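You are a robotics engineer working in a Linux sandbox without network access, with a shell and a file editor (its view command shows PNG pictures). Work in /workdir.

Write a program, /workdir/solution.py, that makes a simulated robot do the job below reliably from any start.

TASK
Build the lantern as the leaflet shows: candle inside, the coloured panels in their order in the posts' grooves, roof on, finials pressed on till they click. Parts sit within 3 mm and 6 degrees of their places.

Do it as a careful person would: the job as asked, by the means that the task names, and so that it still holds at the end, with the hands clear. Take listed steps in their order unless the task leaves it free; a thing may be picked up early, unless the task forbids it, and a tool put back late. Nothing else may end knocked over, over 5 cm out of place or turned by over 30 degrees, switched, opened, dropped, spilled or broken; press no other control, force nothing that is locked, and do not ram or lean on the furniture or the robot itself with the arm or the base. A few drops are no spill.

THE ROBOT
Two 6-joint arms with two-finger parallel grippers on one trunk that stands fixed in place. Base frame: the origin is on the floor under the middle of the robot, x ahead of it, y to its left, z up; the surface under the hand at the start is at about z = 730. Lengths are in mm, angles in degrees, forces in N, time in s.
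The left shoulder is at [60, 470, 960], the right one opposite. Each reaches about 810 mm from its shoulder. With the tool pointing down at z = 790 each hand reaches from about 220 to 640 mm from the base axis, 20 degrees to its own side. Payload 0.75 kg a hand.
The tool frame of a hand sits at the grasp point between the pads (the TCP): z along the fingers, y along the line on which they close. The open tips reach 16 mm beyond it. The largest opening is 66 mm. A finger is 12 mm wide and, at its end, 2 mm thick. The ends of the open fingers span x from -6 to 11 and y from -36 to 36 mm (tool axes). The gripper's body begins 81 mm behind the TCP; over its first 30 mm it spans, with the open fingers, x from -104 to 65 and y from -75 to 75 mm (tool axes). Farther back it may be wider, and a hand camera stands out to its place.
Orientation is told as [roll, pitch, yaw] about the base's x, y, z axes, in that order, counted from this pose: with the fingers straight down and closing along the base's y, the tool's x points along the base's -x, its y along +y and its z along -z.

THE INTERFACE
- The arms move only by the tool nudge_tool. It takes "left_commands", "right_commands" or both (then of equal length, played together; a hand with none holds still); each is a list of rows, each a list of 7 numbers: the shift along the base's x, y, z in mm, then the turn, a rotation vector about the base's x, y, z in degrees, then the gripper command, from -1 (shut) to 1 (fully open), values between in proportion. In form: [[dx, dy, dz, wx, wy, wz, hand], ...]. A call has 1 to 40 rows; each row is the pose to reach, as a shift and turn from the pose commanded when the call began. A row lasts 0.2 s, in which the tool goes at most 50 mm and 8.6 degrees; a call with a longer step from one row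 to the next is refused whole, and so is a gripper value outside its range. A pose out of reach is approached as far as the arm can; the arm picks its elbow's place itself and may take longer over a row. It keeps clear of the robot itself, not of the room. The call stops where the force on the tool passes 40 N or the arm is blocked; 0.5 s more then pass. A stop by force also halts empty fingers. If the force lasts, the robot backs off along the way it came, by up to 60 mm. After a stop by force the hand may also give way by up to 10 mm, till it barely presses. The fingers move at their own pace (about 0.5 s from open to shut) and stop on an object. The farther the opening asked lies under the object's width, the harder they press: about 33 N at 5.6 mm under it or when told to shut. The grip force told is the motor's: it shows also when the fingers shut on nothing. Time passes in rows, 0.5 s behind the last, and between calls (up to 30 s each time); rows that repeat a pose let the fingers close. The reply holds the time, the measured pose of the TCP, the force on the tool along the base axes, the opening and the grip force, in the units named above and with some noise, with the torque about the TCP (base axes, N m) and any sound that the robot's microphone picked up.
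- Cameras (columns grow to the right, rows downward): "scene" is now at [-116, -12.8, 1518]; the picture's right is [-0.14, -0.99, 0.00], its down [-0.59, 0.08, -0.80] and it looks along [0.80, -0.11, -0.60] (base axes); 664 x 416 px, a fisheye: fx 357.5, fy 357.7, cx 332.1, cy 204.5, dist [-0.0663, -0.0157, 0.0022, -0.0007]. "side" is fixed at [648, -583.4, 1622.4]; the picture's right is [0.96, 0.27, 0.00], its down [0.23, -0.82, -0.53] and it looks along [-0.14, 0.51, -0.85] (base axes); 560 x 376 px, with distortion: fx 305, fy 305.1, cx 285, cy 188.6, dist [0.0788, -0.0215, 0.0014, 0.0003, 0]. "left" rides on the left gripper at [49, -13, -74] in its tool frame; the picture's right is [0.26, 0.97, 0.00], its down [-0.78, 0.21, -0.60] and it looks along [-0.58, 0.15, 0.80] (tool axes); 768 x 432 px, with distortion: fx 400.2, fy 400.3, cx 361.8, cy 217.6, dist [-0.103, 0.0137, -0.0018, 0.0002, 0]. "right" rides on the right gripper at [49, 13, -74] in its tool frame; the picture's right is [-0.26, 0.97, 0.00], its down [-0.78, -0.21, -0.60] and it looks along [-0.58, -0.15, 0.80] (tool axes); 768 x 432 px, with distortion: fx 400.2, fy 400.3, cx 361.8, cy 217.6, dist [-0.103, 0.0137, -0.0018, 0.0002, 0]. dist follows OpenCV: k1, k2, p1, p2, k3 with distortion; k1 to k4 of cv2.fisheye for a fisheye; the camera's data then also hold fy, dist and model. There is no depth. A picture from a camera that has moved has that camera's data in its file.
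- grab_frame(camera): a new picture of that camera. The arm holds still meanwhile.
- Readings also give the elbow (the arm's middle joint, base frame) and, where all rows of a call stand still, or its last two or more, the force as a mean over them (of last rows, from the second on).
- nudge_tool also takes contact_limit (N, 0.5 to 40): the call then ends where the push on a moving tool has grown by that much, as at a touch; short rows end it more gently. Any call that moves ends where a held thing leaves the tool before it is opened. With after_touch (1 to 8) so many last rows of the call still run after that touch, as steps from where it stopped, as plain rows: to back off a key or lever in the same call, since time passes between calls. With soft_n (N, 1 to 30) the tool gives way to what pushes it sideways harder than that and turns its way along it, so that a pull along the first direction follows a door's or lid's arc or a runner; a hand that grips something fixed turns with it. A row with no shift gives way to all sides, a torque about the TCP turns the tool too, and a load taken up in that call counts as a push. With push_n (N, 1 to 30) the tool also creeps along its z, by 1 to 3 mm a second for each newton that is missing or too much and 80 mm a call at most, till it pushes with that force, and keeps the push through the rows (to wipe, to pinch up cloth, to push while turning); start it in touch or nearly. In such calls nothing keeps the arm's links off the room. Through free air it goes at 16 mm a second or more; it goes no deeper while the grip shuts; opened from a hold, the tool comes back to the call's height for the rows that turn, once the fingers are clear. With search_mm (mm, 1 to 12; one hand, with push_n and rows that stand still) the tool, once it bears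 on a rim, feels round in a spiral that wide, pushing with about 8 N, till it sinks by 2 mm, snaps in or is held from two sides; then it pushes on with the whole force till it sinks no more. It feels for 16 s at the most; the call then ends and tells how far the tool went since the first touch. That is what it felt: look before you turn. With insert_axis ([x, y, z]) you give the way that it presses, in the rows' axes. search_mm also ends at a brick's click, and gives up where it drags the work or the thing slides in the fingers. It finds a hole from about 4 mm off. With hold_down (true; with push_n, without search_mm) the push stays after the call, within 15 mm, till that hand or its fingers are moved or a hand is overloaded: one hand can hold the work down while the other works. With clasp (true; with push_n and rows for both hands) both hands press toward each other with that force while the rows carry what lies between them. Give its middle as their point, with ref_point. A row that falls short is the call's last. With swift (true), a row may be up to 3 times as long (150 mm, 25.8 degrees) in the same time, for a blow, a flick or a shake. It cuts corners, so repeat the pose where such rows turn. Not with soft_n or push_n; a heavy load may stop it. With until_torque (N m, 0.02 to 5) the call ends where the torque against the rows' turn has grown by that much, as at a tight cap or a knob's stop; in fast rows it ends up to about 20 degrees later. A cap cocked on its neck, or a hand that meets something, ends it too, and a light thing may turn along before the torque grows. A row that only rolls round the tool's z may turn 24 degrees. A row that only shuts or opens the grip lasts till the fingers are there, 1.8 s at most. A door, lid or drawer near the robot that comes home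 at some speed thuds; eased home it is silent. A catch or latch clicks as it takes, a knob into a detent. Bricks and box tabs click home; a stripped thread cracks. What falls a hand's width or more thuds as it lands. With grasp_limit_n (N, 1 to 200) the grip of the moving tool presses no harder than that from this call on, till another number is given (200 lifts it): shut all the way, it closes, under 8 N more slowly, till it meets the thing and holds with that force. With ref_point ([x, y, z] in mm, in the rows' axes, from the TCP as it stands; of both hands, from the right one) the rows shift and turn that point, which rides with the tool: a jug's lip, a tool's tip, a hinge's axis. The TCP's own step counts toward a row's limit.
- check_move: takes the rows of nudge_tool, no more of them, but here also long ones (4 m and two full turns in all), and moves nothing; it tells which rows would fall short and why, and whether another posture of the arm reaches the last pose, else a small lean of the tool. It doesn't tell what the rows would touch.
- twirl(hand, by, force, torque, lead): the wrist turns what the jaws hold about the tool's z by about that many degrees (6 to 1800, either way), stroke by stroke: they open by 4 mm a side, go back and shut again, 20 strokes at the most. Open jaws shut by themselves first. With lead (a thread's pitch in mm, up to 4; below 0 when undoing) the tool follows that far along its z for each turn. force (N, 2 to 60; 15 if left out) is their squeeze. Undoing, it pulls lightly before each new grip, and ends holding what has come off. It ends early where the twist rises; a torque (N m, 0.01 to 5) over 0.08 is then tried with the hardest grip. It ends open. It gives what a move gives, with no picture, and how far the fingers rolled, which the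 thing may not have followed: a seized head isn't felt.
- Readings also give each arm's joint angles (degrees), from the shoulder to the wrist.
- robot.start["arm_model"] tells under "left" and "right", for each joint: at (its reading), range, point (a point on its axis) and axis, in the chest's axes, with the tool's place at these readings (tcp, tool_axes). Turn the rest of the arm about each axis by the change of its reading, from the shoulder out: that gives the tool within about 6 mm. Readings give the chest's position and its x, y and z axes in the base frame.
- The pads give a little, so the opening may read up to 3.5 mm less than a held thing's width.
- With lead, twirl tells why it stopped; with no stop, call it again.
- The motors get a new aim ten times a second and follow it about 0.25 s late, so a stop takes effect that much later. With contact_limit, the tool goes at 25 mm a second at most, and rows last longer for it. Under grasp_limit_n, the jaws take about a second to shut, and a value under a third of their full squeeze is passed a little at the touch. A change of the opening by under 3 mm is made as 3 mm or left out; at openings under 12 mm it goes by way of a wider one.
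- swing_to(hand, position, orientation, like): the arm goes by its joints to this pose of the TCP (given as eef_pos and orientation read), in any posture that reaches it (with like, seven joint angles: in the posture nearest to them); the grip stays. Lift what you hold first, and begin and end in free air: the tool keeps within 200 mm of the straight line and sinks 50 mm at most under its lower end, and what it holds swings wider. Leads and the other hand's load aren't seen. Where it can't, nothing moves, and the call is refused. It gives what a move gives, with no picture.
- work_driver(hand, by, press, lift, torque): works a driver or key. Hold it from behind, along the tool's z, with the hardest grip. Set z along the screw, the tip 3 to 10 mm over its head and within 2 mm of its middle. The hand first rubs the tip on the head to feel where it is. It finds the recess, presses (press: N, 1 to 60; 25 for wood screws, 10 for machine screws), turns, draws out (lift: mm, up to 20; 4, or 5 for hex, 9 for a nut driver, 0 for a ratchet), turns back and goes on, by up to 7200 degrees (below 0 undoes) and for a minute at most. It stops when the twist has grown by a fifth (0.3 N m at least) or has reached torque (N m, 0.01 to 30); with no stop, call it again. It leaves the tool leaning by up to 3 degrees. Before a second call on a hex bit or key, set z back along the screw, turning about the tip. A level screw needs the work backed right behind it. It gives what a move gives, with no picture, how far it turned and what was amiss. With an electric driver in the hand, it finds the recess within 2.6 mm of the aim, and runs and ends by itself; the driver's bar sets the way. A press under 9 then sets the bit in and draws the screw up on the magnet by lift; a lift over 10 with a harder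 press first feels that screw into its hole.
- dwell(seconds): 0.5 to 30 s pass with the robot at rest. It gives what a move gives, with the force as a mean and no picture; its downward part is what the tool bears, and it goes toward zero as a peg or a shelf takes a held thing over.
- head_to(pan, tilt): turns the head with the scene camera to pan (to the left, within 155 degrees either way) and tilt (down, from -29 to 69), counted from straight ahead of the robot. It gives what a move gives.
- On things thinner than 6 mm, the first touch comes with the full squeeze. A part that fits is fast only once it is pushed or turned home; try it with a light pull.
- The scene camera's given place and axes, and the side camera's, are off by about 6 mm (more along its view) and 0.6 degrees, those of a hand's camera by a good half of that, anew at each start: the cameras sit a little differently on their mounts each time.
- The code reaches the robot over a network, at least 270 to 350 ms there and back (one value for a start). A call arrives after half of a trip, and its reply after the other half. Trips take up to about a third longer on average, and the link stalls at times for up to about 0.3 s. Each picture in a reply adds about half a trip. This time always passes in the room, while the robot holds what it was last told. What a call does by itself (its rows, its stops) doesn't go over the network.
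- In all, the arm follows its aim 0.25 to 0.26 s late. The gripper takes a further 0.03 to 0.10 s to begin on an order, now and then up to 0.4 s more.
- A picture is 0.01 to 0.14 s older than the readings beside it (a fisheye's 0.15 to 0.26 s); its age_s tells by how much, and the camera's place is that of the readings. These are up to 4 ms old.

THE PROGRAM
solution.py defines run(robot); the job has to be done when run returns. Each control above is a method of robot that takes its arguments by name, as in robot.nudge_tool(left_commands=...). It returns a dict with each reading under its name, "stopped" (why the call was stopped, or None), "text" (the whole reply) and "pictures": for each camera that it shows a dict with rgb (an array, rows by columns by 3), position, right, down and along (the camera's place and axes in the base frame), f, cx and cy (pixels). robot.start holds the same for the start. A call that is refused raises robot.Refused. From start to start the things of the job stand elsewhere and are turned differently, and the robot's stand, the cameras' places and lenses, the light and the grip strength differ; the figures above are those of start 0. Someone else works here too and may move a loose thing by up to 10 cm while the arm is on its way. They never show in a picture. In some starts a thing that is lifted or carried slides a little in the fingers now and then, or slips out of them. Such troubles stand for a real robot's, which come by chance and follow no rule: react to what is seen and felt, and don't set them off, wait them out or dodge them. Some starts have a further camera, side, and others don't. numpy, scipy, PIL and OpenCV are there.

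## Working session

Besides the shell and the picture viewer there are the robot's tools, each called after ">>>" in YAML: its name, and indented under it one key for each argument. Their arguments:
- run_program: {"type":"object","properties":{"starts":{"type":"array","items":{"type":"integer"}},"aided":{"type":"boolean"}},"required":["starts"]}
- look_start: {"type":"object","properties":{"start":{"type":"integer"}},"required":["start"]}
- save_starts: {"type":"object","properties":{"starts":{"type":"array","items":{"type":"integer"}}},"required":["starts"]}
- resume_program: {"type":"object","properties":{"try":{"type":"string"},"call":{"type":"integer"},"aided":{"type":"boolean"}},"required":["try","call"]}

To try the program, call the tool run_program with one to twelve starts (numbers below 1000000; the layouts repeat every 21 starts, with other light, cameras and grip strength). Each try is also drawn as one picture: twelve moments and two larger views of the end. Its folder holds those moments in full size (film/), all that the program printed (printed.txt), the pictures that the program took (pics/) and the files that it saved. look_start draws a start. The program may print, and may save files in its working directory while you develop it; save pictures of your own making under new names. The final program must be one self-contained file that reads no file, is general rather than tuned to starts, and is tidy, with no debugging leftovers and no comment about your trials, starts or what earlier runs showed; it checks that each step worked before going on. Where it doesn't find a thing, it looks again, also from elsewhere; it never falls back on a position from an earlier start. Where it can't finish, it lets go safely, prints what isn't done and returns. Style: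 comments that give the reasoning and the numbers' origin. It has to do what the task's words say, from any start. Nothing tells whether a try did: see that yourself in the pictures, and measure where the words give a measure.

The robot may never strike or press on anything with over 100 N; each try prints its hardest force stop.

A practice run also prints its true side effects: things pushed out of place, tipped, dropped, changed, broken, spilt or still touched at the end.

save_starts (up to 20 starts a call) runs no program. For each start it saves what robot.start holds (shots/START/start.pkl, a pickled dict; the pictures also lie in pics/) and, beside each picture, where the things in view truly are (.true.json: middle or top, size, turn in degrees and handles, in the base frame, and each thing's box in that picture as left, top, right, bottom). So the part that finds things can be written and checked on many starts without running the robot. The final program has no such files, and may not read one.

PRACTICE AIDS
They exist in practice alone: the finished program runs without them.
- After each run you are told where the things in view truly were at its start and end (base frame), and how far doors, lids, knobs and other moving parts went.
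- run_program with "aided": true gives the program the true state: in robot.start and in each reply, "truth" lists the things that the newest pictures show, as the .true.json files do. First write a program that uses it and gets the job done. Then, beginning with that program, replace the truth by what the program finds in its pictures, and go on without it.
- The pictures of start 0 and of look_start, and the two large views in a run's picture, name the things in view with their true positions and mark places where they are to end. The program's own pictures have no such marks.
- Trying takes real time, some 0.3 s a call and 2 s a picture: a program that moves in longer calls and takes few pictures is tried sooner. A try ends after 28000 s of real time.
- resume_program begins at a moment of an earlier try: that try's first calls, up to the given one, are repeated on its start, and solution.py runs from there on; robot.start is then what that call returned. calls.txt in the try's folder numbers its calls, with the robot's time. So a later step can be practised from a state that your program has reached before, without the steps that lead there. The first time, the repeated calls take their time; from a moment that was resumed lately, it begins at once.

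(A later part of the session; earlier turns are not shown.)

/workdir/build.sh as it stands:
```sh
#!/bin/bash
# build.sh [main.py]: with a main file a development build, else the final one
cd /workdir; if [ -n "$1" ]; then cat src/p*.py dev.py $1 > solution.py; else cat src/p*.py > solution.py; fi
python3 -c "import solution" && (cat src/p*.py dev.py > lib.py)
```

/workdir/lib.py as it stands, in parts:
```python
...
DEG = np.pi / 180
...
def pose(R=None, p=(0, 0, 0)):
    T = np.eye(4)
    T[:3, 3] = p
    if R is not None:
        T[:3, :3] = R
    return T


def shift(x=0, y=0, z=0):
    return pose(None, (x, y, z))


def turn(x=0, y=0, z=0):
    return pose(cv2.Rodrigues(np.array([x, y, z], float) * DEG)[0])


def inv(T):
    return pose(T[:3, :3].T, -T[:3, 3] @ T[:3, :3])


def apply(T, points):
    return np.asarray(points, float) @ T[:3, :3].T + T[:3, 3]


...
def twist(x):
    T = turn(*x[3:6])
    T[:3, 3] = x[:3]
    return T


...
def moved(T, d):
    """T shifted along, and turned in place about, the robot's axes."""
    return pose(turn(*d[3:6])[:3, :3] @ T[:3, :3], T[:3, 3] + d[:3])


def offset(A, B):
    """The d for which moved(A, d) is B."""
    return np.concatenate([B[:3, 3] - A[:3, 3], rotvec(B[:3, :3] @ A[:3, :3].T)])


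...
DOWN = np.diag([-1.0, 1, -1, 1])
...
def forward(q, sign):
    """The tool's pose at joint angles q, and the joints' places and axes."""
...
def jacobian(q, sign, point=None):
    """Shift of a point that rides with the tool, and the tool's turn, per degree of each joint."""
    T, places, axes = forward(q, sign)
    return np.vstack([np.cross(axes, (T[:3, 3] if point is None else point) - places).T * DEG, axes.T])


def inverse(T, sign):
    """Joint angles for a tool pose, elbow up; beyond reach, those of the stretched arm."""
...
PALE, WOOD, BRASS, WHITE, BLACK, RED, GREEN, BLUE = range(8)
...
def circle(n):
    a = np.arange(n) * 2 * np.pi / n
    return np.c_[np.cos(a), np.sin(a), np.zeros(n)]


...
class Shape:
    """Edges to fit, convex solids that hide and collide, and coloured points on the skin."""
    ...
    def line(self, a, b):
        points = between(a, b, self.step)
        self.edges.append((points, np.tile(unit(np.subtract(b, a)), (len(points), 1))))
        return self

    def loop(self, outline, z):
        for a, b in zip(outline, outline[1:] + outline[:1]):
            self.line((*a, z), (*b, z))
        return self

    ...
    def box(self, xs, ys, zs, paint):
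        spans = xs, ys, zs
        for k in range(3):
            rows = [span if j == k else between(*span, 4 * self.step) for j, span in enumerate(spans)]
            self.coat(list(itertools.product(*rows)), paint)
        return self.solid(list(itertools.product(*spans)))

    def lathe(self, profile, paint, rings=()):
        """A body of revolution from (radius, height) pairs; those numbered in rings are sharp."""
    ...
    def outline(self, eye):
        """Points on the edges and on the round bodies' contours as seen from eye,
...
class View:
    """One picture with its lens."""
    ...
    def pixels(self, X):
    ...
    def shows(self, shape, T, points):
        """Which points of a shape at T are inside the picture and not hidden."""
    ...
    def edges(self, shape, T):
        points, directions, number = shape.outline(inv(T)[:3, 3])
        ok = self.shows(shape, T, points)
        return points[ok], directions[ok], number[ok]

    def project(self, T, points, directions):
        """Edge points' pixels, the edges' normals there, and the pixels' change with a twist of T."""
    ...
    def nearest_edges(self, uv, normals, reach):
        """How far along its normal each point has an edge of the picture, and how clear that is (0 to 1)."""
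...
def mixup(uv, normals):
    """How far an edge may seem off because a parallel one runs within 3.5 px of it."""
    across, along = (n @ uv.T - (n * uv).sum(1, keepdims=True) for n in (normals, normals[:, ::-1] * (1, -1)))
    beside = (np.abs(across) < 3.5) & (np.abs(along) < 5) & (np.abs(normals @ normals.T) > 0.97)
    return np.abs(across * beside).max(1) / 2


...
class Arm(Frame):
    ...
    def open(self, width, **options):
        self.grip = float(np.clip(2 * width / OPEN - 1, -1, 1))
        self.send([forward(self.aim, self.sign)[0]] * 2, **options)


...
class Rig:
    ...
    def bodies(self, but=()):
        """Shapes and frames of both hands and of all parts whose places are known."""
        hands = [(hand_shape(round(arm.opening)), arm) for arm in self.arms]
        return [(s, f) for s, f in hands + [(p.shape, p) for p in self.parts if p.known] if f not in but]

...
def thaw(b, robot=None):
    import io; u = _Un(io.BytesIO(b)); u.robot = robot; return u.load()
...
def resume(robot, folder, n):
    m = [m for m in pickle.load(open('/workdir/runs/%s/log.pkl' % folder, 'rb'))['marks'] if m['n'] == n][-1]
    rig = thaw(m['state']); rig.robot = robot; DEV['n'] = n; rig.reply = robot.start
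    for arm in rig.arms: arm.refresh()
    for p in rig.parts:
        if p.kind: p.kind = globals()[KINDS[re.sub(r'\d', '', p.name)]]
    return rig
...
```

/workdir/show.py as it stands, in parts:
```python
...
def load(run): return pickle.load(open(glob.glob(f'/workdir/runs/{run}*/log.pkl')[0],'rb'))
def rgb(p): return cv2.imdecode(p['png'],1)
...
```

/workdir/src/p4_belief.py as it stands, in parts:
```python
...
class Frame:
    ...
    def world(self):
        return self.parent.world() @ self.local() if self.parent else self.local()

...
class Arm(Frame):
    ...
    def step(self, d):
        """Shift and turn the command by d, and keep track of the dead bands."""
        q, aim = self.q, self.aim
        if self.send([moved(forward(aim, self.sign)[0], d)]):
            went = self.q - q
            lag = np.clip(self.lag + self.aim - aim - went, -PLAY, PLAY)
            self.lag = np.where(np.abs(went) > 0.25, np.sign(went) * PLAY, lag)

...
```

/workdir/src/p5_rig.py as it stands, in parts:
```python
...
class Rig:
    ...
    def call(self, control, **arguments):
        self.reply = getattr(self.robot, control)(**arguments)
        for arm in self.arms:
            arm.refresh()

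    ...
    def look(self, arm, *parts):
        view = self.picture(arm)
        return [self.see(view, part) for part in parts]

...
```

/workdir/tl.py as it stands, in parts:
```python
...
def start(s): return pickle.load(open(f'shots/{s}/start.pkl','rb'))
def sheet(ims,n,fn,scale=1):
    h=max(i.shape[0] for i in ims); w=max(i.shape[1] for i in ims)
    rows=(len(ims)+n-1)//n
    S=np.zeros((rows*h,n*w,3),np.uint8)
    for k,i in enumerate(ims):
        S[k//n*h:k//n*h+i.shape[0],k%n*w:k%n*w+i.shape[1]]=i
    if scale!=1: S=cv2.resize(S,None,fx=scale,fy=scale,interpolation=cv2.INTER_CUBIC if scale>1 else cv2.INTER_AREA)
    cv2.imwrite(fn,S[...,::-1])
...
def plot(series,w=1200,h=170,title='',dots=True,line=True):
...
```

>>> resume_program:
  try: "015_start0"
  call: 188
  aided: true

```text
start 0: the program ran to its end; ended at 494 s after 71 calls; force stops 0; side effects: lantern post3 is still touched; picture: runs/016_start0/film.png
truly, at the start (base frame, mm): lantern base middle [564.0, -75.0, 741.0], turned -90.0 degrees; candle holder middle [498.0, 263.0, 751.0], turned -90.0 degrees; battery candle middle [498.0, 193.0, 754.0], turned -90.0 degrees; grooved post middle [593.0, 253.0, 812.0], turned -90.0 degrees; red panel middle [558.0, -277.0, 792.0], turned -90.0 degrees; grooved post middle [593.0, 193.0, 812.0], turned 0.0 degrees; yellow panel middle [470.0, -277.0, 792.0], turned -90.0 degrees; grooved post middle [593.0, 133.0, 812.0], turned 0.0 degrees; green panel middle [602.0, -277.0, 792.0], turned -90.0 degrees; grooved post middle [593.0, 73.0, 812.0], turned -90.0 degrees; blue panel middle [514.0, -277.0, 792.0], turned -90.0 degrees; domed roof middle [538.0, -417.0, 766.0], turned -90.0 degrees; brass finial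 middle [473.0, 123.0, 751.0], turned -90.0 degrees; brass finial middle [473.0, 68.0, 751.0], turned -90.0 degrees; brass finial middle [525.0, 123.0, 751.0], turned -90.0 degrees; brass finial middle [525.0, 68.0, 751.0], turned -90.0 degrees
truly, at the end (base frame, mm): lantern base middle [313.0, -1.0, 741.0], turned -104.0 degrees; candle holder middle [313.0, -1.0, 753.0], turned -176.0 degrees; battery candle middle [314.0, 0.0, 779.0], turned -13.0 degrees; grooved post middle [374.0, 34.0, 812.0], turned 167.0 degrees; red panel middle [558.0, -277.0, 792.0], turned -90.0 degrees; grooved post middle [349.0, -62.0, 812.0], turned 75.0 degrees; yellow panel middle [470.0, -277.0, 792.0], turned -90.0 degrees; grooved post middle [253.0, -38.0, 812.0], turned -16.0 degrees; green panel middle [602.0, -277.0, 792.0], turned -90.0 degrees; grooved post middle [279.0, 54.0, 826.0], turned -104.0 degrees; blue panel middle [514.0, -277.0, 792.0], turned -90.0 degrees; domed roof middle [538.0, -417.0, 766.0], turned -90.0 degrees; brass finial middle [469.0, 124.0, 751.0], turned -89.0 degrees; brass finial middle [470.0, 69.0, 751.0], turned -89.0 degrees; brass finial middle [521.0, 125.0, 751.0], turned -89.0 degrees; brass finial middle [522.0, 70.0, 751.0], turned -89.0 degrees
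e [ 0.1  0.3 -0.3  0.1 -0.  -0.1] [] 0.2s
   seen off [-0.24  0.56 16.34  0.13 -0.1   0.05] F [ 0.  -0.8  1.9] call 246
   pic 15 base0: True found 0.94 surprise 0.9 n 50 move [-0.  -0.4 -0.  -0.  -0.  -0. ] [] 0.1s
   pic 15 post3: True found 0.75 surprise 1.2 n 240 move [-0.  -0.2  0.3 -0.1  0.  -0. ] [] 0.1s
   own off [-0.95  0.53 15.23  0.02  0.09 -0.12] F [ 0.  -0.8  1.9] call 247
   pic 16 base0: True found 0.86 surprise 1.0 n 377 move [-0.7  0.2 -0.2 -0.   0.1  0.1] [] 0.2s
   pic 16 post3: True found 0.73 surprise 2.5 n 406 move [-0.3  0.3 -0.2  0.4  0.2  0.1] [] 0.1s
   seen off [-0.86  1.35 14.37  0.25 -0.12 -0.03] F [0.5 1.1 1.5] call 249
== call 249 t 474: above post3
   aim off [ 0.05  1.44 14.79  0.47  0.02 -0.43] F [-1.3  6.2 -0.6] call 250
   aim off [ 0.81 -0.77 15.89  0.28 -0.02 -0.23] F [-1.6  6.7  0.4] call 251
   aim off [ 0.48  0.38 15.68  0.51  0.13 -0.03] F [-0.4  1.8  0.1] call 252
   aim off [-0.87 -0.65 15.68  0.43  0.16 -0.08] F [-1.   1.6  1.1] call 253
   push off [ 1.35 -3.78 13.61 -0.23 -0.46 -0.21] F [-1.5  1.1  9.6] call 254
   wiggle off [ 2.26 -4.57 13.53 -0.4  -0.71 -0.46] F [ 0.8 -0.4 10.8] call 255
   wiggle off [ 2.61 -4.76 13.63 -0.32 -0.74 -0.6 ] F [-0.4 -0.6 12.1] call 256
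   wiggle off [ 2.81 -5.4  13.51  0.04 -0.74 -0.3 ] F [ 0.6 -2.3 13.1] call 257
   wiggle off [ 3.16 -5.66 13.21  0.07 -0.64 -0.3 ] F [ 0.4 -3.2 13.6] call 258
   pic 17 base0: True found 0.81 surprise 0.6 n 357 move [ 0.1  0.1  0.  -0.   0.   0. ] [] 0.1s
   pic 17 post3: True found 0.73 surprise 4.9 n 409 move [-0.3 -1.4  0.5 -0.6 -0.1  0.1] [] 0.1s
Traceback (most recent call last):
  File "solution.py", line 1149, in run
    try: main(Recorder(robot))
         ~~~~^^^^^^^^^^^^^^^^^
  File "solution.py", line 1227, in main
    step()
    ~~~~^^
  File "solution.py", line 1212, in <lambda>
    yield lambda: fit_part(rig, named(rig, 'post'), Seat(lambda: base.world() @ shift(50 * c[0], 50 * c[1], BASE_TOP) @ turn(z=180 - 90 * k), [0], [base], [(0, 0, -TENON)]))
                  ~~~~~~~~^^^^^^^^^^^^^^^^^^^^^^^^^^^^^^^^^^^^^^^^^^^^^^^^^^^^^^^^^^^^^^^^^^^^^^^^^^^^^^^^^^^^^^^^^^^^^^^^^^^^^^^^^^^^^^^^^^^^^^^^^^^^^^^^^^^^^^^^^^^^^^^^^^^
  File "solution.py", line 1200, in fit_part
    set_in(rig, arm, part, seat, spin); mark(rig, 'seated ' + part.name)
    ~~~~~~^^^^^^^^^^^^^^^^^^^^^^^^^^^^
  File "solution.py", line 1056, in set_in
    raise Trouble(f"the {part.name} did not go in")
<run_path>.Trouble: the post3 did not go in
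cpu 8 s, 18 pictures
```

```bash
cd /workdir && cut -c1-150 runs/016_start0/printed.txt | grep -v "base0: True" | head -48; cat > q.py <<'E'
from lib import *
from show import *
L=load('016')
for c in L['calls'][-14:]:
    r=c['r']; 
    if c['name']=='nudge_tool':
        k=list(c['kw'])[0]; print(c['n'],k[:5],np.array(c['kw'][k][-1][:6]).round(2),len(c['kw'][k]),r['left_eef_pos'],r['left_orientation'],r['left_joint angles'],r['left_contact_force'])
E
python3 q.py
```

```text
== call 188 t 366: begin post0
  plan post2 left cost 2.4 lean 25 height 95.0 yaws 0 -15 0.2s
   pic 0 post2: True found 0.86 surprise 1.5 n 248 move [-1.9 -1.4 -0.5 -0.3  0.   0.1] [] 0.2s
   pic 0 post3: True found 0.82 surprise 1.0 n 191 move [ 0.4 -2.3  0.1  0.1  0.2 -0.2] [] 0.1s
   pic 0 finial2: not in view
   pic 0 finial3: not in view
   pic 1 post2: True found 0.97 surprise 1.4 n 164 move [ 0.8  0.2 -0.8 -0.1 -0.3 -0.1] [] 0.2s
  opening 17.0 32.6
   pic 2 post2: True found 0.86 surprise 1.5 n 211 move [-1.7  2.1  0.1  1.2 -0.   0.7] [] 0.1s
   pic 3 post2: True found 0.84 surprise 3.0 n 172 move [ 1.  -1.4  0.6 -0.8  0.2 -0. ] [] 0.1s
   hover off [-0.69 -0.01 16.34 -0.18  0.15 -0.12] F [ 0.3 -1.3  2.5] call 207
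   pic 4 post2: True found 0.87 surprise 1.1 n 263 move [-0.2  0.5  0.1  0.2 -0.1  0.1] [] 0.2s
   seen off [-0.84  0.47 16.48 -0.03 -0.01 -0.02] F [ 0.3 -1.3  2.5] call 208
   pic 5 post2: True found 0.82 surprise 1.8 n 171 move [ 0.2 -0.2  0.3 -0.1  0.1 -0.1] [] 0.1s
   own off [-1.29  0.7  15.44  0.06  0.12 -0.34] F [ 0.3 -1.3  2.5] call 209
   pic 6 post2: True found 0.91 surprise 1.3 n 336 move [-0.   0.4 -0.2 -0.  -0.  -0. ] [] 0.1s
   seen off [-1.18  0.72 15.25  0.06  0.2  -0.36] F [ 0.2 -1.9  3.1] call 211
== call 211 t 405: above post2
   aim off [ 0.7   1.87 14.64  0.31  0.12 -0.53] F [-1.5  8.6 -0.7] call 212
   aim off [ 0.38  0.38 15.53  0.31  0.12 -0.43] F [-1.6  9.3  0.3] call 213
   aim off [-0.32 -0.92 14.83  0.31  0.12 -0.53] F [-1.8  9.   0.5] call 214
   aim off [-0.96 -0.51 16.02  0.54  0.26 -0.65] F [-1.3  8.1 -0.7] call 215
   push off [-0.11 -0.77  8.1   0.51  0.47 -0.68] F [ 1.1 -2.7  3.1] call 216
   seat off [ 1.39 -1.78  0.68  0.29  0.13 -0.89] F [-1.8  0.3 10.5] call 217
   pic 7 post2: True found 0.89 surprise 3.1 n 309 move [-0.7 -0.3  0.2 -0.3  0.3 -0.1] [] 0.2s
   seen off [ 0.64 -1.85  0.83  0.14  0.44 -1.01] F [-1.8  0.3 10.5] call 218
== call 218 t 415: seated post2
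   pic 8 post2: True found 0.93 surprise 2.2 n 335 move [-0.3 -0.4  0.3 -1.6 -1.3 -0.6] [] 0.2s
   pic 9 post2: False found 0.78 surprise 5.1 n 173 move [-0.7  1.1 -0.7  1.4  0.9 -0.5] [] 0.1s
  RESULT post2 [ 0.73 -2.38  0.97 -1.84 -0.68 -1.3 ] [-48.7 -52.1  23.   -1.6  -1.1  -1.3]
== call 226 t 433: begin post0
  plan post3 left cost 3.5 lean 30 height 80.0 yaws 0 -15 0.1s
   pic 10 post3: True found 0.75 surprise 0.8 n 343 move [ 0.1 -0.4  0.1  0.2 -0.1 -0. ] [] 0.2s
   pic 10 finial2: True found 0.98 surprise 2.0 n 60 move [ 1.5 -2.  -0.7 -0.2 -0.1  0.1] [] 0.1s
   pic 10 finial3: True found 1.00 surprise 0.9 n 37 move [ 0.2 -2.2  0.7 -0.  -0.  -0. ] [] 0.1s
   pic 11 post3: True found 0.80 surprise 0.8 n 252 move [-0.   0.6 -0.3  0.1 -0.   0.3] [] 0.2s
  opening 17.0 32.9
   pic 12 post3: True found 0.78 surprise 1.4 n 231 move [-0.9 -1.8  0.1  0.1  0.2 -0.4] [] 0.1s
   pic 13 post3: True found 0.64 surprise 1.5 n 240 move [ 1.  -0.1  0.7 -0.5 -0.5 -0.1] [] 0.1s
   hover off [-0.49  0.73 16.59  0.17  0.01  0.13] F [ 0.  -0.8  1.9] call 245
   pic 14 post3: True found 0.76 surprise 0.6 n 225 move [ 0.1  0.3 -0.3  0.1 -0.  -0.1] [] 0.2s
   seen off [-0.24  0.56 16.34  0.13 -0.1   0.05] F [ 0.  -0.8  1.9] call 246
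   pic 15 post3: True found 0.75 surprise 1.2 n 240 move [-0.  -0.2  0.3 -0.1  0.  -0. ] [] 0.1s
   own off [-0.95  0.53 15.23  0.02  0.09 -0.12] F [ 0.  -0.8  1.9] call 247
   pic 16 post3: True found 0.73 surprise 2.5 n 406 move [-0.3  0.3 -0.2  0.4  0.2  0.1] [] 0.1s
   seen off [-0.86  1.35 14.37  0.25 -0.12 -0.03] F [0.5 1.1 1.5] call 249
== call 249 t 474: above post3
   aim off [ 0.05  1.44 14.79  0.47  0.02 -0.43] F [-1.3  6.2 -0.6] call 250
248 right [197.49 -36.11   6.27  -1.07   1.71  58.56] 17 [277.1, 62.3, 855.9] [3.3, -30.4, -18.6] [73.0, 22.4, 0.0, 106.1, -40.5, 43.1, 83.5] [0.5, 1.1, 1.5]
250 left_ [ 3.72 -2.13  3.01  0.    0.    0.  ] 1 [278.2, 62.1, 856.3] [3.5, -30.2, -19.1] [72.8, 22.4, 0.0, 106.0, -40.1, 43.1, 82.5] [-1.3, 6.2, -0.6]
251 left_ [-1.43 -2.19  0.71  0.    0.    0.  ] 1 [278.9, 60.2, 857.4] [3.3, -30.3, -18.8] [72.8, 22.6, 0.0, 105.4, -39.8, 43.4, 82.4] [-1.6, 6.7, 0.4]
252 left_ [-1.16  1.92  2.14  0.    0.    0.  ] 1 [278.8, 61.0, 857.2] [3.5, -30.1, -18.7] [72.8, 22.6, 0.0, 105.3, -39.7, 43.7, 82.2] [-0.4, 1.8, 0.1]
253 left_ [-0.73 -0.36 -2.67  0.    0.    0.  ] 1 [277.5, 60.1, 857.2] [3.4, -30.1, -18.7] [73.0, 22.6, 0.0, 105.3, -39.7, 43.7, 82.4] [-1.0, 1.6, 1.1]
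254 left_ [ -0.19   0.64 -11.09   0.28   0.08  -0.01] 7 [278.7, 58.0, 855.1] [2.9, -30.9, -18.6] [73.0, 22.9, 0.0, 105.6, -41.2, 42.7, 84.0] [-1.5, 1.1, 9.6]
255 left_ [0. 0. 0. 0. 0. 0.] 12 [279.2, 57.5, 855.0] [2.8, -31.2, -18.8] [73.1, 22.9, 0.0, 105.7, -41.7, 42.4, 84.2] [0.8, -0.4, 10.8]
256 left_ [0. 0. 0. 0. 0. 0.] 12 [279.5, 57.2, 855.1] [2.9, -31.2, -19.0] [73.1, 23.0, 0.0, 105.6, -41.7, 42.5, 84.1] [-0.4, -0.6, 12.1]
257 left_ [0. 0. 0. 0. 0. 0.] 12 [279.7, 56.0, 855.0] [3.3, -31.1, -18.9] [73.1, 23.3, 0.0, 105.0, -41.3, 43.1, 83.7] [0.6, -2.3, 13.1]
258 left_ [0. 0. 0. 0. 0. 0.] 12 [280.2, 55.7, 854.7] [3.3, -31.0, -18.9] [73.0, 23.4, 0.0, 104.8, -41.2, 43.1, 83.6] [0.4, -3.2, 13.6]
```

```bash
cd /workdir && cat > x3.py <<'E'
def main(robot):
    rig = resume(robot, '016_start0', 249); L, R = rig.arms
    base = rig.parts[0]; part = [p for p in rig.parts if p.parent is L][0]
    goal = lambda: base.world() @ shift(-50, 50, 22) @ turn(z=-90)
    rep = lambda t: print(t, offset(goal(), part.world()).round(2), L.force, L.q.round(2), rig.reply['time'])
    rep('start')
    L.step(np.array([2, 0, 0, 0, 0, 0.])); rep('off')
    rig.call('nudge_tool', left_commands=[[0, 0, 0, 0, 0, 0, -1]] * 2, push_n=8, search_mm=4, insert_axis=[0, 0, -1]); rep('search')
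    rig.look(R, base, part); rep('seen')
    rig.call('nudge_tool', left_commands=[[0, 0, 0, 0, 0, 0, -1]] * 2); rep('still')
    for k in range(6):
        rig.call('nudge_tool', left_commands=[[0, 0, 3, 0, 0, 0, -1]]); rep('up')
E
./build.sh x3.py
```

```text
(no output)
```

>>> resume_program:
  try: "016_start0"
  call: 249

```text
start 0: the program ran to its end; ended at 502 s after 10 calls; force stops 0; side effects: lantern post3 is still touched; picture: runs/017_start0/film.png
truly, at the start (base frame, mm): lantern base middle [564.0, -75.0, 741.0], turned -90.0 degrees; candle holder middle [498.0, 263.0, 751.0], turned -90.0 degrees; battery candle middle [498.0, 193.0, 754.0], turned -90.0 degrees; grooved post middle [593.0, 253.0, 812.0], turned -90.0 degrees; red panel middle [558.0, -277.0, 792.0], turned -90.0 degrees; grooved post middle [593.0, 193.0, 812.0], turned 0.0 degrees; yellow panel middle [470.0, -277.0, 792.0], turned -90.0 degrees; grooved post middle [593.0, 133.0, 812.0], turned 0.0 degrees; green panel middle [602.0, -277.0, 792.0], turned -90.0 degrees; grooved post middle [593.0, 73.0, 812.0], turned -90.0 degrees; blue panel middle [514.0, -277.0, 792.0], turned -90.0 degrees; domed roof middle [538.0, -417.0, 766.0], turned -90.0 degrees; brass finial middle [473.0, 123.0, 751.0], turned -90.0 degrees; brass finial middle [473.0, 68.0, 751.0], turned -90.0 degrees; brass finial middle [525.0, 123.0, 751.0], turned -90.0 degrees; brass finial middle [525.0, 68.0, 751.0], turned -90.0 degrees
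truly, at the end (base frame, mm): lantern base middle [309.0, 2.0, 741.0], turned -104.0 degrees; candle holder middle [309.0, 2.0, 753.0], turned -176.0 degrees; battery candle middle [310.0, 3.0, 779.0], turned -13.0 degrees; grooved post middle [370.0, 38.0, 813.0], turned 166.0 degrees; red panel middle [558.0, -277.0, 792.0], turned -90.0 degrees; grooved post middle [346.0, -58.0, 813.0], turned 75.0 degrees; yellow panel middle [470.0, -277.0, 792.0], turned -90.0 degrees; grooved post middle [249.0, -35.0, 813.0], turned -16.0 degrees; green panel middle [602.0, -277.0, 792.0], turned -90.0 degrees; grooved post middle [271.0, 64.0, 813.0], turned -104.0 degrees; blue panel middle [514.0, -277.0, 792.0], turned -90.0 degrees; domed roof middle [538.0, -417.0, 766.0], turned -90.0 degrees; brass finial middle [469.0, 124.0, 751.0], turned -89.0 degrees; brass finial middle [470.0, 69.0, 751.0], turned -89.0 degrees; brass finial middle [521.0, 125.0, 751.0], turned -89.0 degrees; brass finial middle [522.0, 70.0, 751.0], turned -89.0 degrees
start [-0.86  1.35 14.57  0.25 -0.12 -0.03] [-0.4  0.3  2.3] [ 73.06  22.32 106.15 -40.49  43.21  83.48] 473.8
off [-0.51  1.66 14.38  0.33 -0.15 -0.18] [-0.5  0.7  1.1] [ 73.02  22.32 106.19 -40.54  43.15  83.32] 475.1
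   [call 251] None the left tool went since the first touch: [-2.5, -0.3, -2.3]
search [ 0.08 -2.   -1.69 -0.44 -1.12 -0.96] [ 2.9 -2.2 11.5] [ 73.46  24.16 107.49 -44.67  40.16  87.76] 493.3
   pic 0 base0: True found 0.77 surprise 3.7 n 354 move [-0.7 -0.5  0.1 -0.   0.   0.3] [] 0.1s
   pic 0 post3: True found 0.68 surprise 3.4 n 361 move [ 0.   0.1 -0.2 -0.4 -0.3  0. ] [] 0.1s
seen [ 0.2  -2.02 -1.97 -0.6  -0.75 -0.94] [ 2.9 -2.2 11.5] [ 73.46  24.16 107.49 -44.67  40.16  87.76] 493.3
still [-0.01 -1.91 -1.97 -0.59 -0.75 -0.84] [ 3.4 -3.2  9.5] [ 73.5   24.17 107.49 -44.67  40.23  87.87] 495.2
up [-0.11 -1.81 -1.97 -0.59 -0.75 -0.84] [ 3.8 -4.3  8.2] [ 73.51  24.15 107.52 -44.68  40.23  87.9 ] 496.2
up [-1.16 -0.77 -1.68 -0.49 -0.47 -0.64] [ 4.4 -4.1  6. ] [ 73.48  24.01 107.55 -44.12  40.4   87.55] 497.3
up [-3.35  0.74 -1.5  -0.22 -0.23 -0.24] [ 3.3 -2.4  4.4] [ 73.67  23.93 107.52 -43.57  40.95  87.48] 498.4
up [-4.43  1.73 -1.41  0.04 -0.   -0.14] [ 2.8 -3.5  1.6] [ 73.69  23.9  107.42 -43.02  41.27  87.02] 499.4
up [-5.21  3.56 -1.51  0.46  0.17 -0.15] [ 3.1 -3.1 -0.4] [ 73.69  23.86 107.39 -42.56  41.64  86.45] 500.5
up [-6.34  5.64 -1.71  0.92  0.43 -0.15] [ 1.9 -3.4 -2.9] [ 73.68  23.81 107.37 -41.96  42.    85.77] 501.5
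cpu 0 s, 1 pictures
```

```bash
cd /workdir && cat > q.py <<'E'
from lib import *
from show import *
from tl import plot
rows={1:[],-1:[]}
for run,init in (('013',None),('015',('013',106)),('016',('015',188))):
    L=load(run)
    st=thaw([m for m in load(init[0])['marks'] if m['n']==init[1]][-1]['state']) if init else None
    s0=pickle.load(open('shots/0/start.pkl','rb'))
    for side,sg in (('left',1),('right',-1)):
        rd=lambda r: pose(Rotation.from_euler('xyz',r[side+'_orientation'],degrees=True).as_matrix(),r[side+'_eef_pos'])@DOWN
        C=forward(getattr(st,side).aim,sg)[0] if st else rd(s0)
        for c in L['calls']:
            if c['name']!='nudge_tool' or side+'_commands' not in c['kw']: continue
            C=moved(C,np.array(c['kw'][side+'_commands'][-1][:6])); r=c['r']; q=inverse(rd(r),sg)
            J=jacobian(q,sg).copy(); J[:3]/=DEG*1000
            tau=J.T@np.r_[r[side+'_contact_force'],r[side+'_wrist_torque']]
            rows[sg].append(np.r_[inverse(C,sg)-q,tau,q])
ims=[]
for j in range(6):
    A=np.array(rows[1]); B=np.array(rows[-1])
    ims.append(plot([(A[:,j],A[:,6+j]),(B[:,j],B[:,6+j])],w=480,h=330,title='j%d'%(j+1),line=False))
    for X in A,B:
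        p=np.polyfit(X[:,j],X[:,6+j],1); print(j+1,p.round(3),np.std(X[:,6+j]-np.polyval(p,X[:,j])).round(3))
sheet(ims,3,'v/a.png')
E
python3 q.py
```

```text
1 [-0.1  -0.07] 0.46
1 [-0.74  0.21] 0.559
2 [-0.67 -0.13] 1.695
2 [-0.22 -0.26] 1.03
3 [-0.59 -0.19] 1.815
3 [-0.53 -0.39] 1.883
4 [-0.05 -0.04] 0.199
4 [ 0.03 -0.06] 0.205
5 [0.16 0.45] 1.104
5 [-0.07  0.01] 1.279
6 [-0.  0.] 0.029
6 [-0. -0.] 0.03
```

View /workdir/v/a.png

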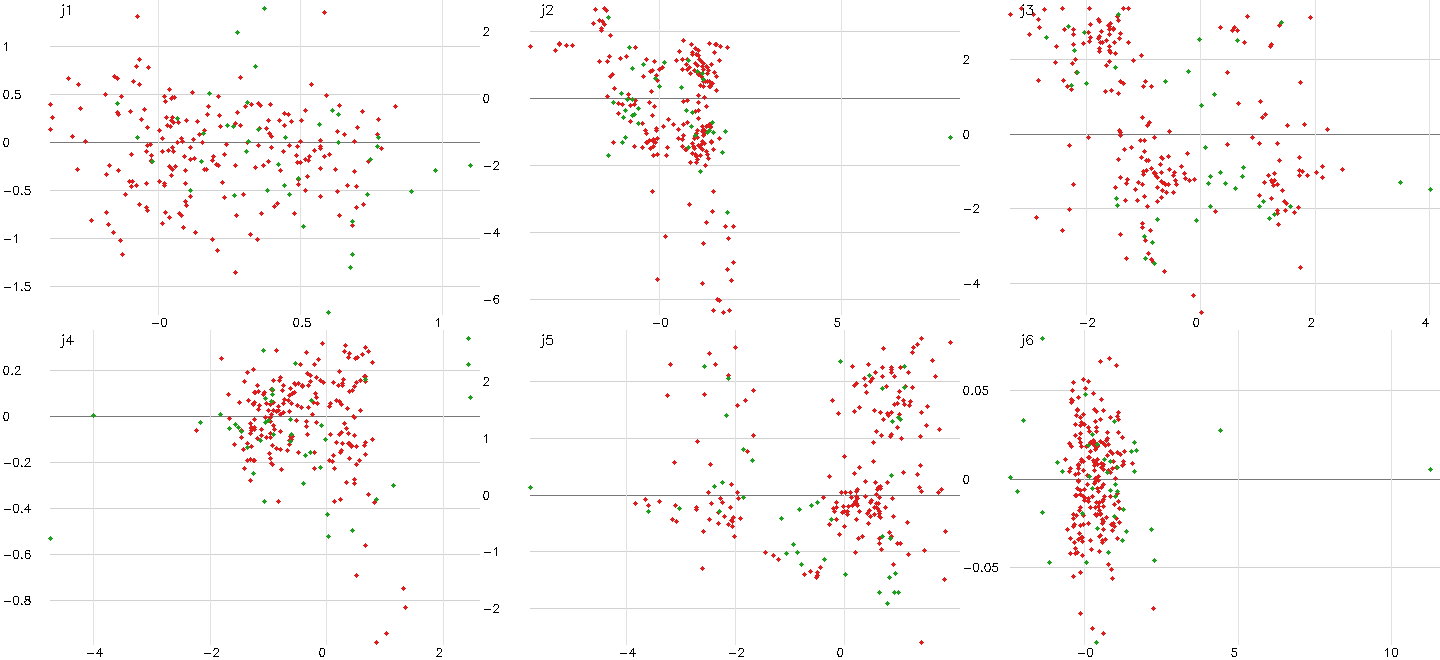

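```bash
cd /workdir && cat > meas.py <<'E'
"measure(shape_fn, params, cases): joint least squares of shape params over logged fits"
from lib import *
import show
def case(run,i,name):
    p=show.load(run)['pics'][i]; rig=thaw(p['state']); v=View(dict(p['meta'],rgb=show.rgb(p)))
    f=[f for f in p['fits'] if f['name']==name][0]; cam=getattr(rig,p['cam'][0]).camera
    part=[q for q in rig.parts if q.name==name][0]; eye=inv(cam.world())
    v.cover=[(s,eye@fr.world()) for s,fr in rig.bodies([part])]
    return [v,f['T'],f['spread']*4+np.eye(6)*.05]
def measure(fn,params,cases,its=4,reach=(4,3,2,2)):
    keys=list(params); x=np.array([params[k] for k in keys],float)
    for it in range(its):
        S=fn(**dict(zip(keys,x))); Ss=[fn(**dict(zip(keys,x+1e-3*e))) for e in np.eye(len(x))]
        A=np.eye(len(x))*.3; b=np.zeros(len(x))
        for c in cases:
            v,T,spread=c; eye=inv(T)[:3,3]; P,D,N=S.outline(eye); ok=v.shows(S,T,P)
            uv,n,G=v.project(T,P[ok],D[ok]); gap,clear=v.nearest_edges(uv,n,reach[min(it,len(reach)-1)])
            Jp=np.stack([((v.pixels(apply(T,s.outline(eye)[0][ok]))-uv)*n).sum(1)*1e3 if len(s.outline(eye)[0])==len(P) else 0*gap for s in Ss],1)
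            J=np.c_[np.einsum('ni,nij->nj',n,G),Jp]; N=N[ok]
            w=clear/np.maximum(np.bincount(N)[N]/3,2)/(.09+mixup(uv,n)**2)/(1+(gap/reach[min(it,len(reach)-1)])**2)**2
            H=J.T@(J*w[:,None]); g=J.T@(w*gap); H[:6,:6]+=np.linalg.inv(spread)
            Hi=np.linalg.inv(H[:6,:6]); A+=H[6:,6:]-H[6:,:6]@Hi@H[:6,6:]; b+=g[6:]-H[6:,:6]@Hi@g[:6]; c.append((Hi,g[:6],H[:6,6:]))
        dx=np.linalg.solve(A,b); x+=dx
        for c in cases: Hi,g,B=c.pop(); c[1]=c[1]@twist(Hi@(g-B@dx))
    print({k:'%.2f+-%.2f'%(v,s) for k,v,s in zip(keys,x,np.sqrt(np.diag(np.linalg.inv(A))))})
    return fn(**dict(zip(keys,x)))
E
cat > q.py <<'E'
from meas import *
def post(h,g,d,top,r,pin):
    s=Shape(1.0); o=[(-h,-h),(h,-h),(h,-g),(d,-g),(d,g),(h,g),(h,h),(g,h),(g,d),(-g,d),(-g,h),(-h,h)]
    s.loop(o,top); s.step=3
    for c in o: s.line((*c,0),(*c,top))
    s.loop(o,0)
    for xs,ys in ((-h,d),(-h,d)),((-h,h),(-h,-g)),((-h,-g),(-h,h)),((g,h),(g,h)): s.box(xs,ys,(0,top),WOOD)
    s.step=1.3
    return s.lathe([(r,top),(r,pin-4),(1.4,pin)],BRASS,[0,2])
C=[case('015',i,n) for i,n in ((1,'post0'),(3,'post0'),(9,'post0'),(10,'post1'),(11,'post1'),(19,'post1'),(21,'post2'),(25,'post2'),(29,'post2'),(8,'post0'),(18,'post1'))]+[case('016',i,'post3') for i in (10,11,13)]
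S=measure(post,dict(h=9.05,g=3.1,d=4.45,top=114.4,r=3,pin=134),C,6)
ims=[]
for v,T,_ in C[:9]:
    c=v.pixels(apply(T,(0,0,114))); 
    if not (60<c[1]<400): continue
    k=4.5; x0,y0=(c-55).astype(int); im=cv2.resize((255*(v.rgb[y0:y0+110,x0:x0+110]/255)**.5).astype(np.uint8),None,fx=k,fy=k,interpolation=cv2.INTER_CUBIC)
    for u in (v.pixels(apply(T,v.edges(S,T)[0]))-(x0,y0)+.5)*k: cv2.circle(im,tuple((u*16).astype(int)),14,(0,255,0),-1,16,4)
    ims.append(im[::-1,::-1])
show.sheet(ims[:6],3,'v/a.png')
E
python3 q.py
```

```text
{'h': '8.88+-0.02', 'g': '2.96+-0.01', 'd': '3.93+-0.03', 'top': '114.21+-0.21', 'r': '3.00+-0.01', 'pin': '133.37+-0.23'}
```

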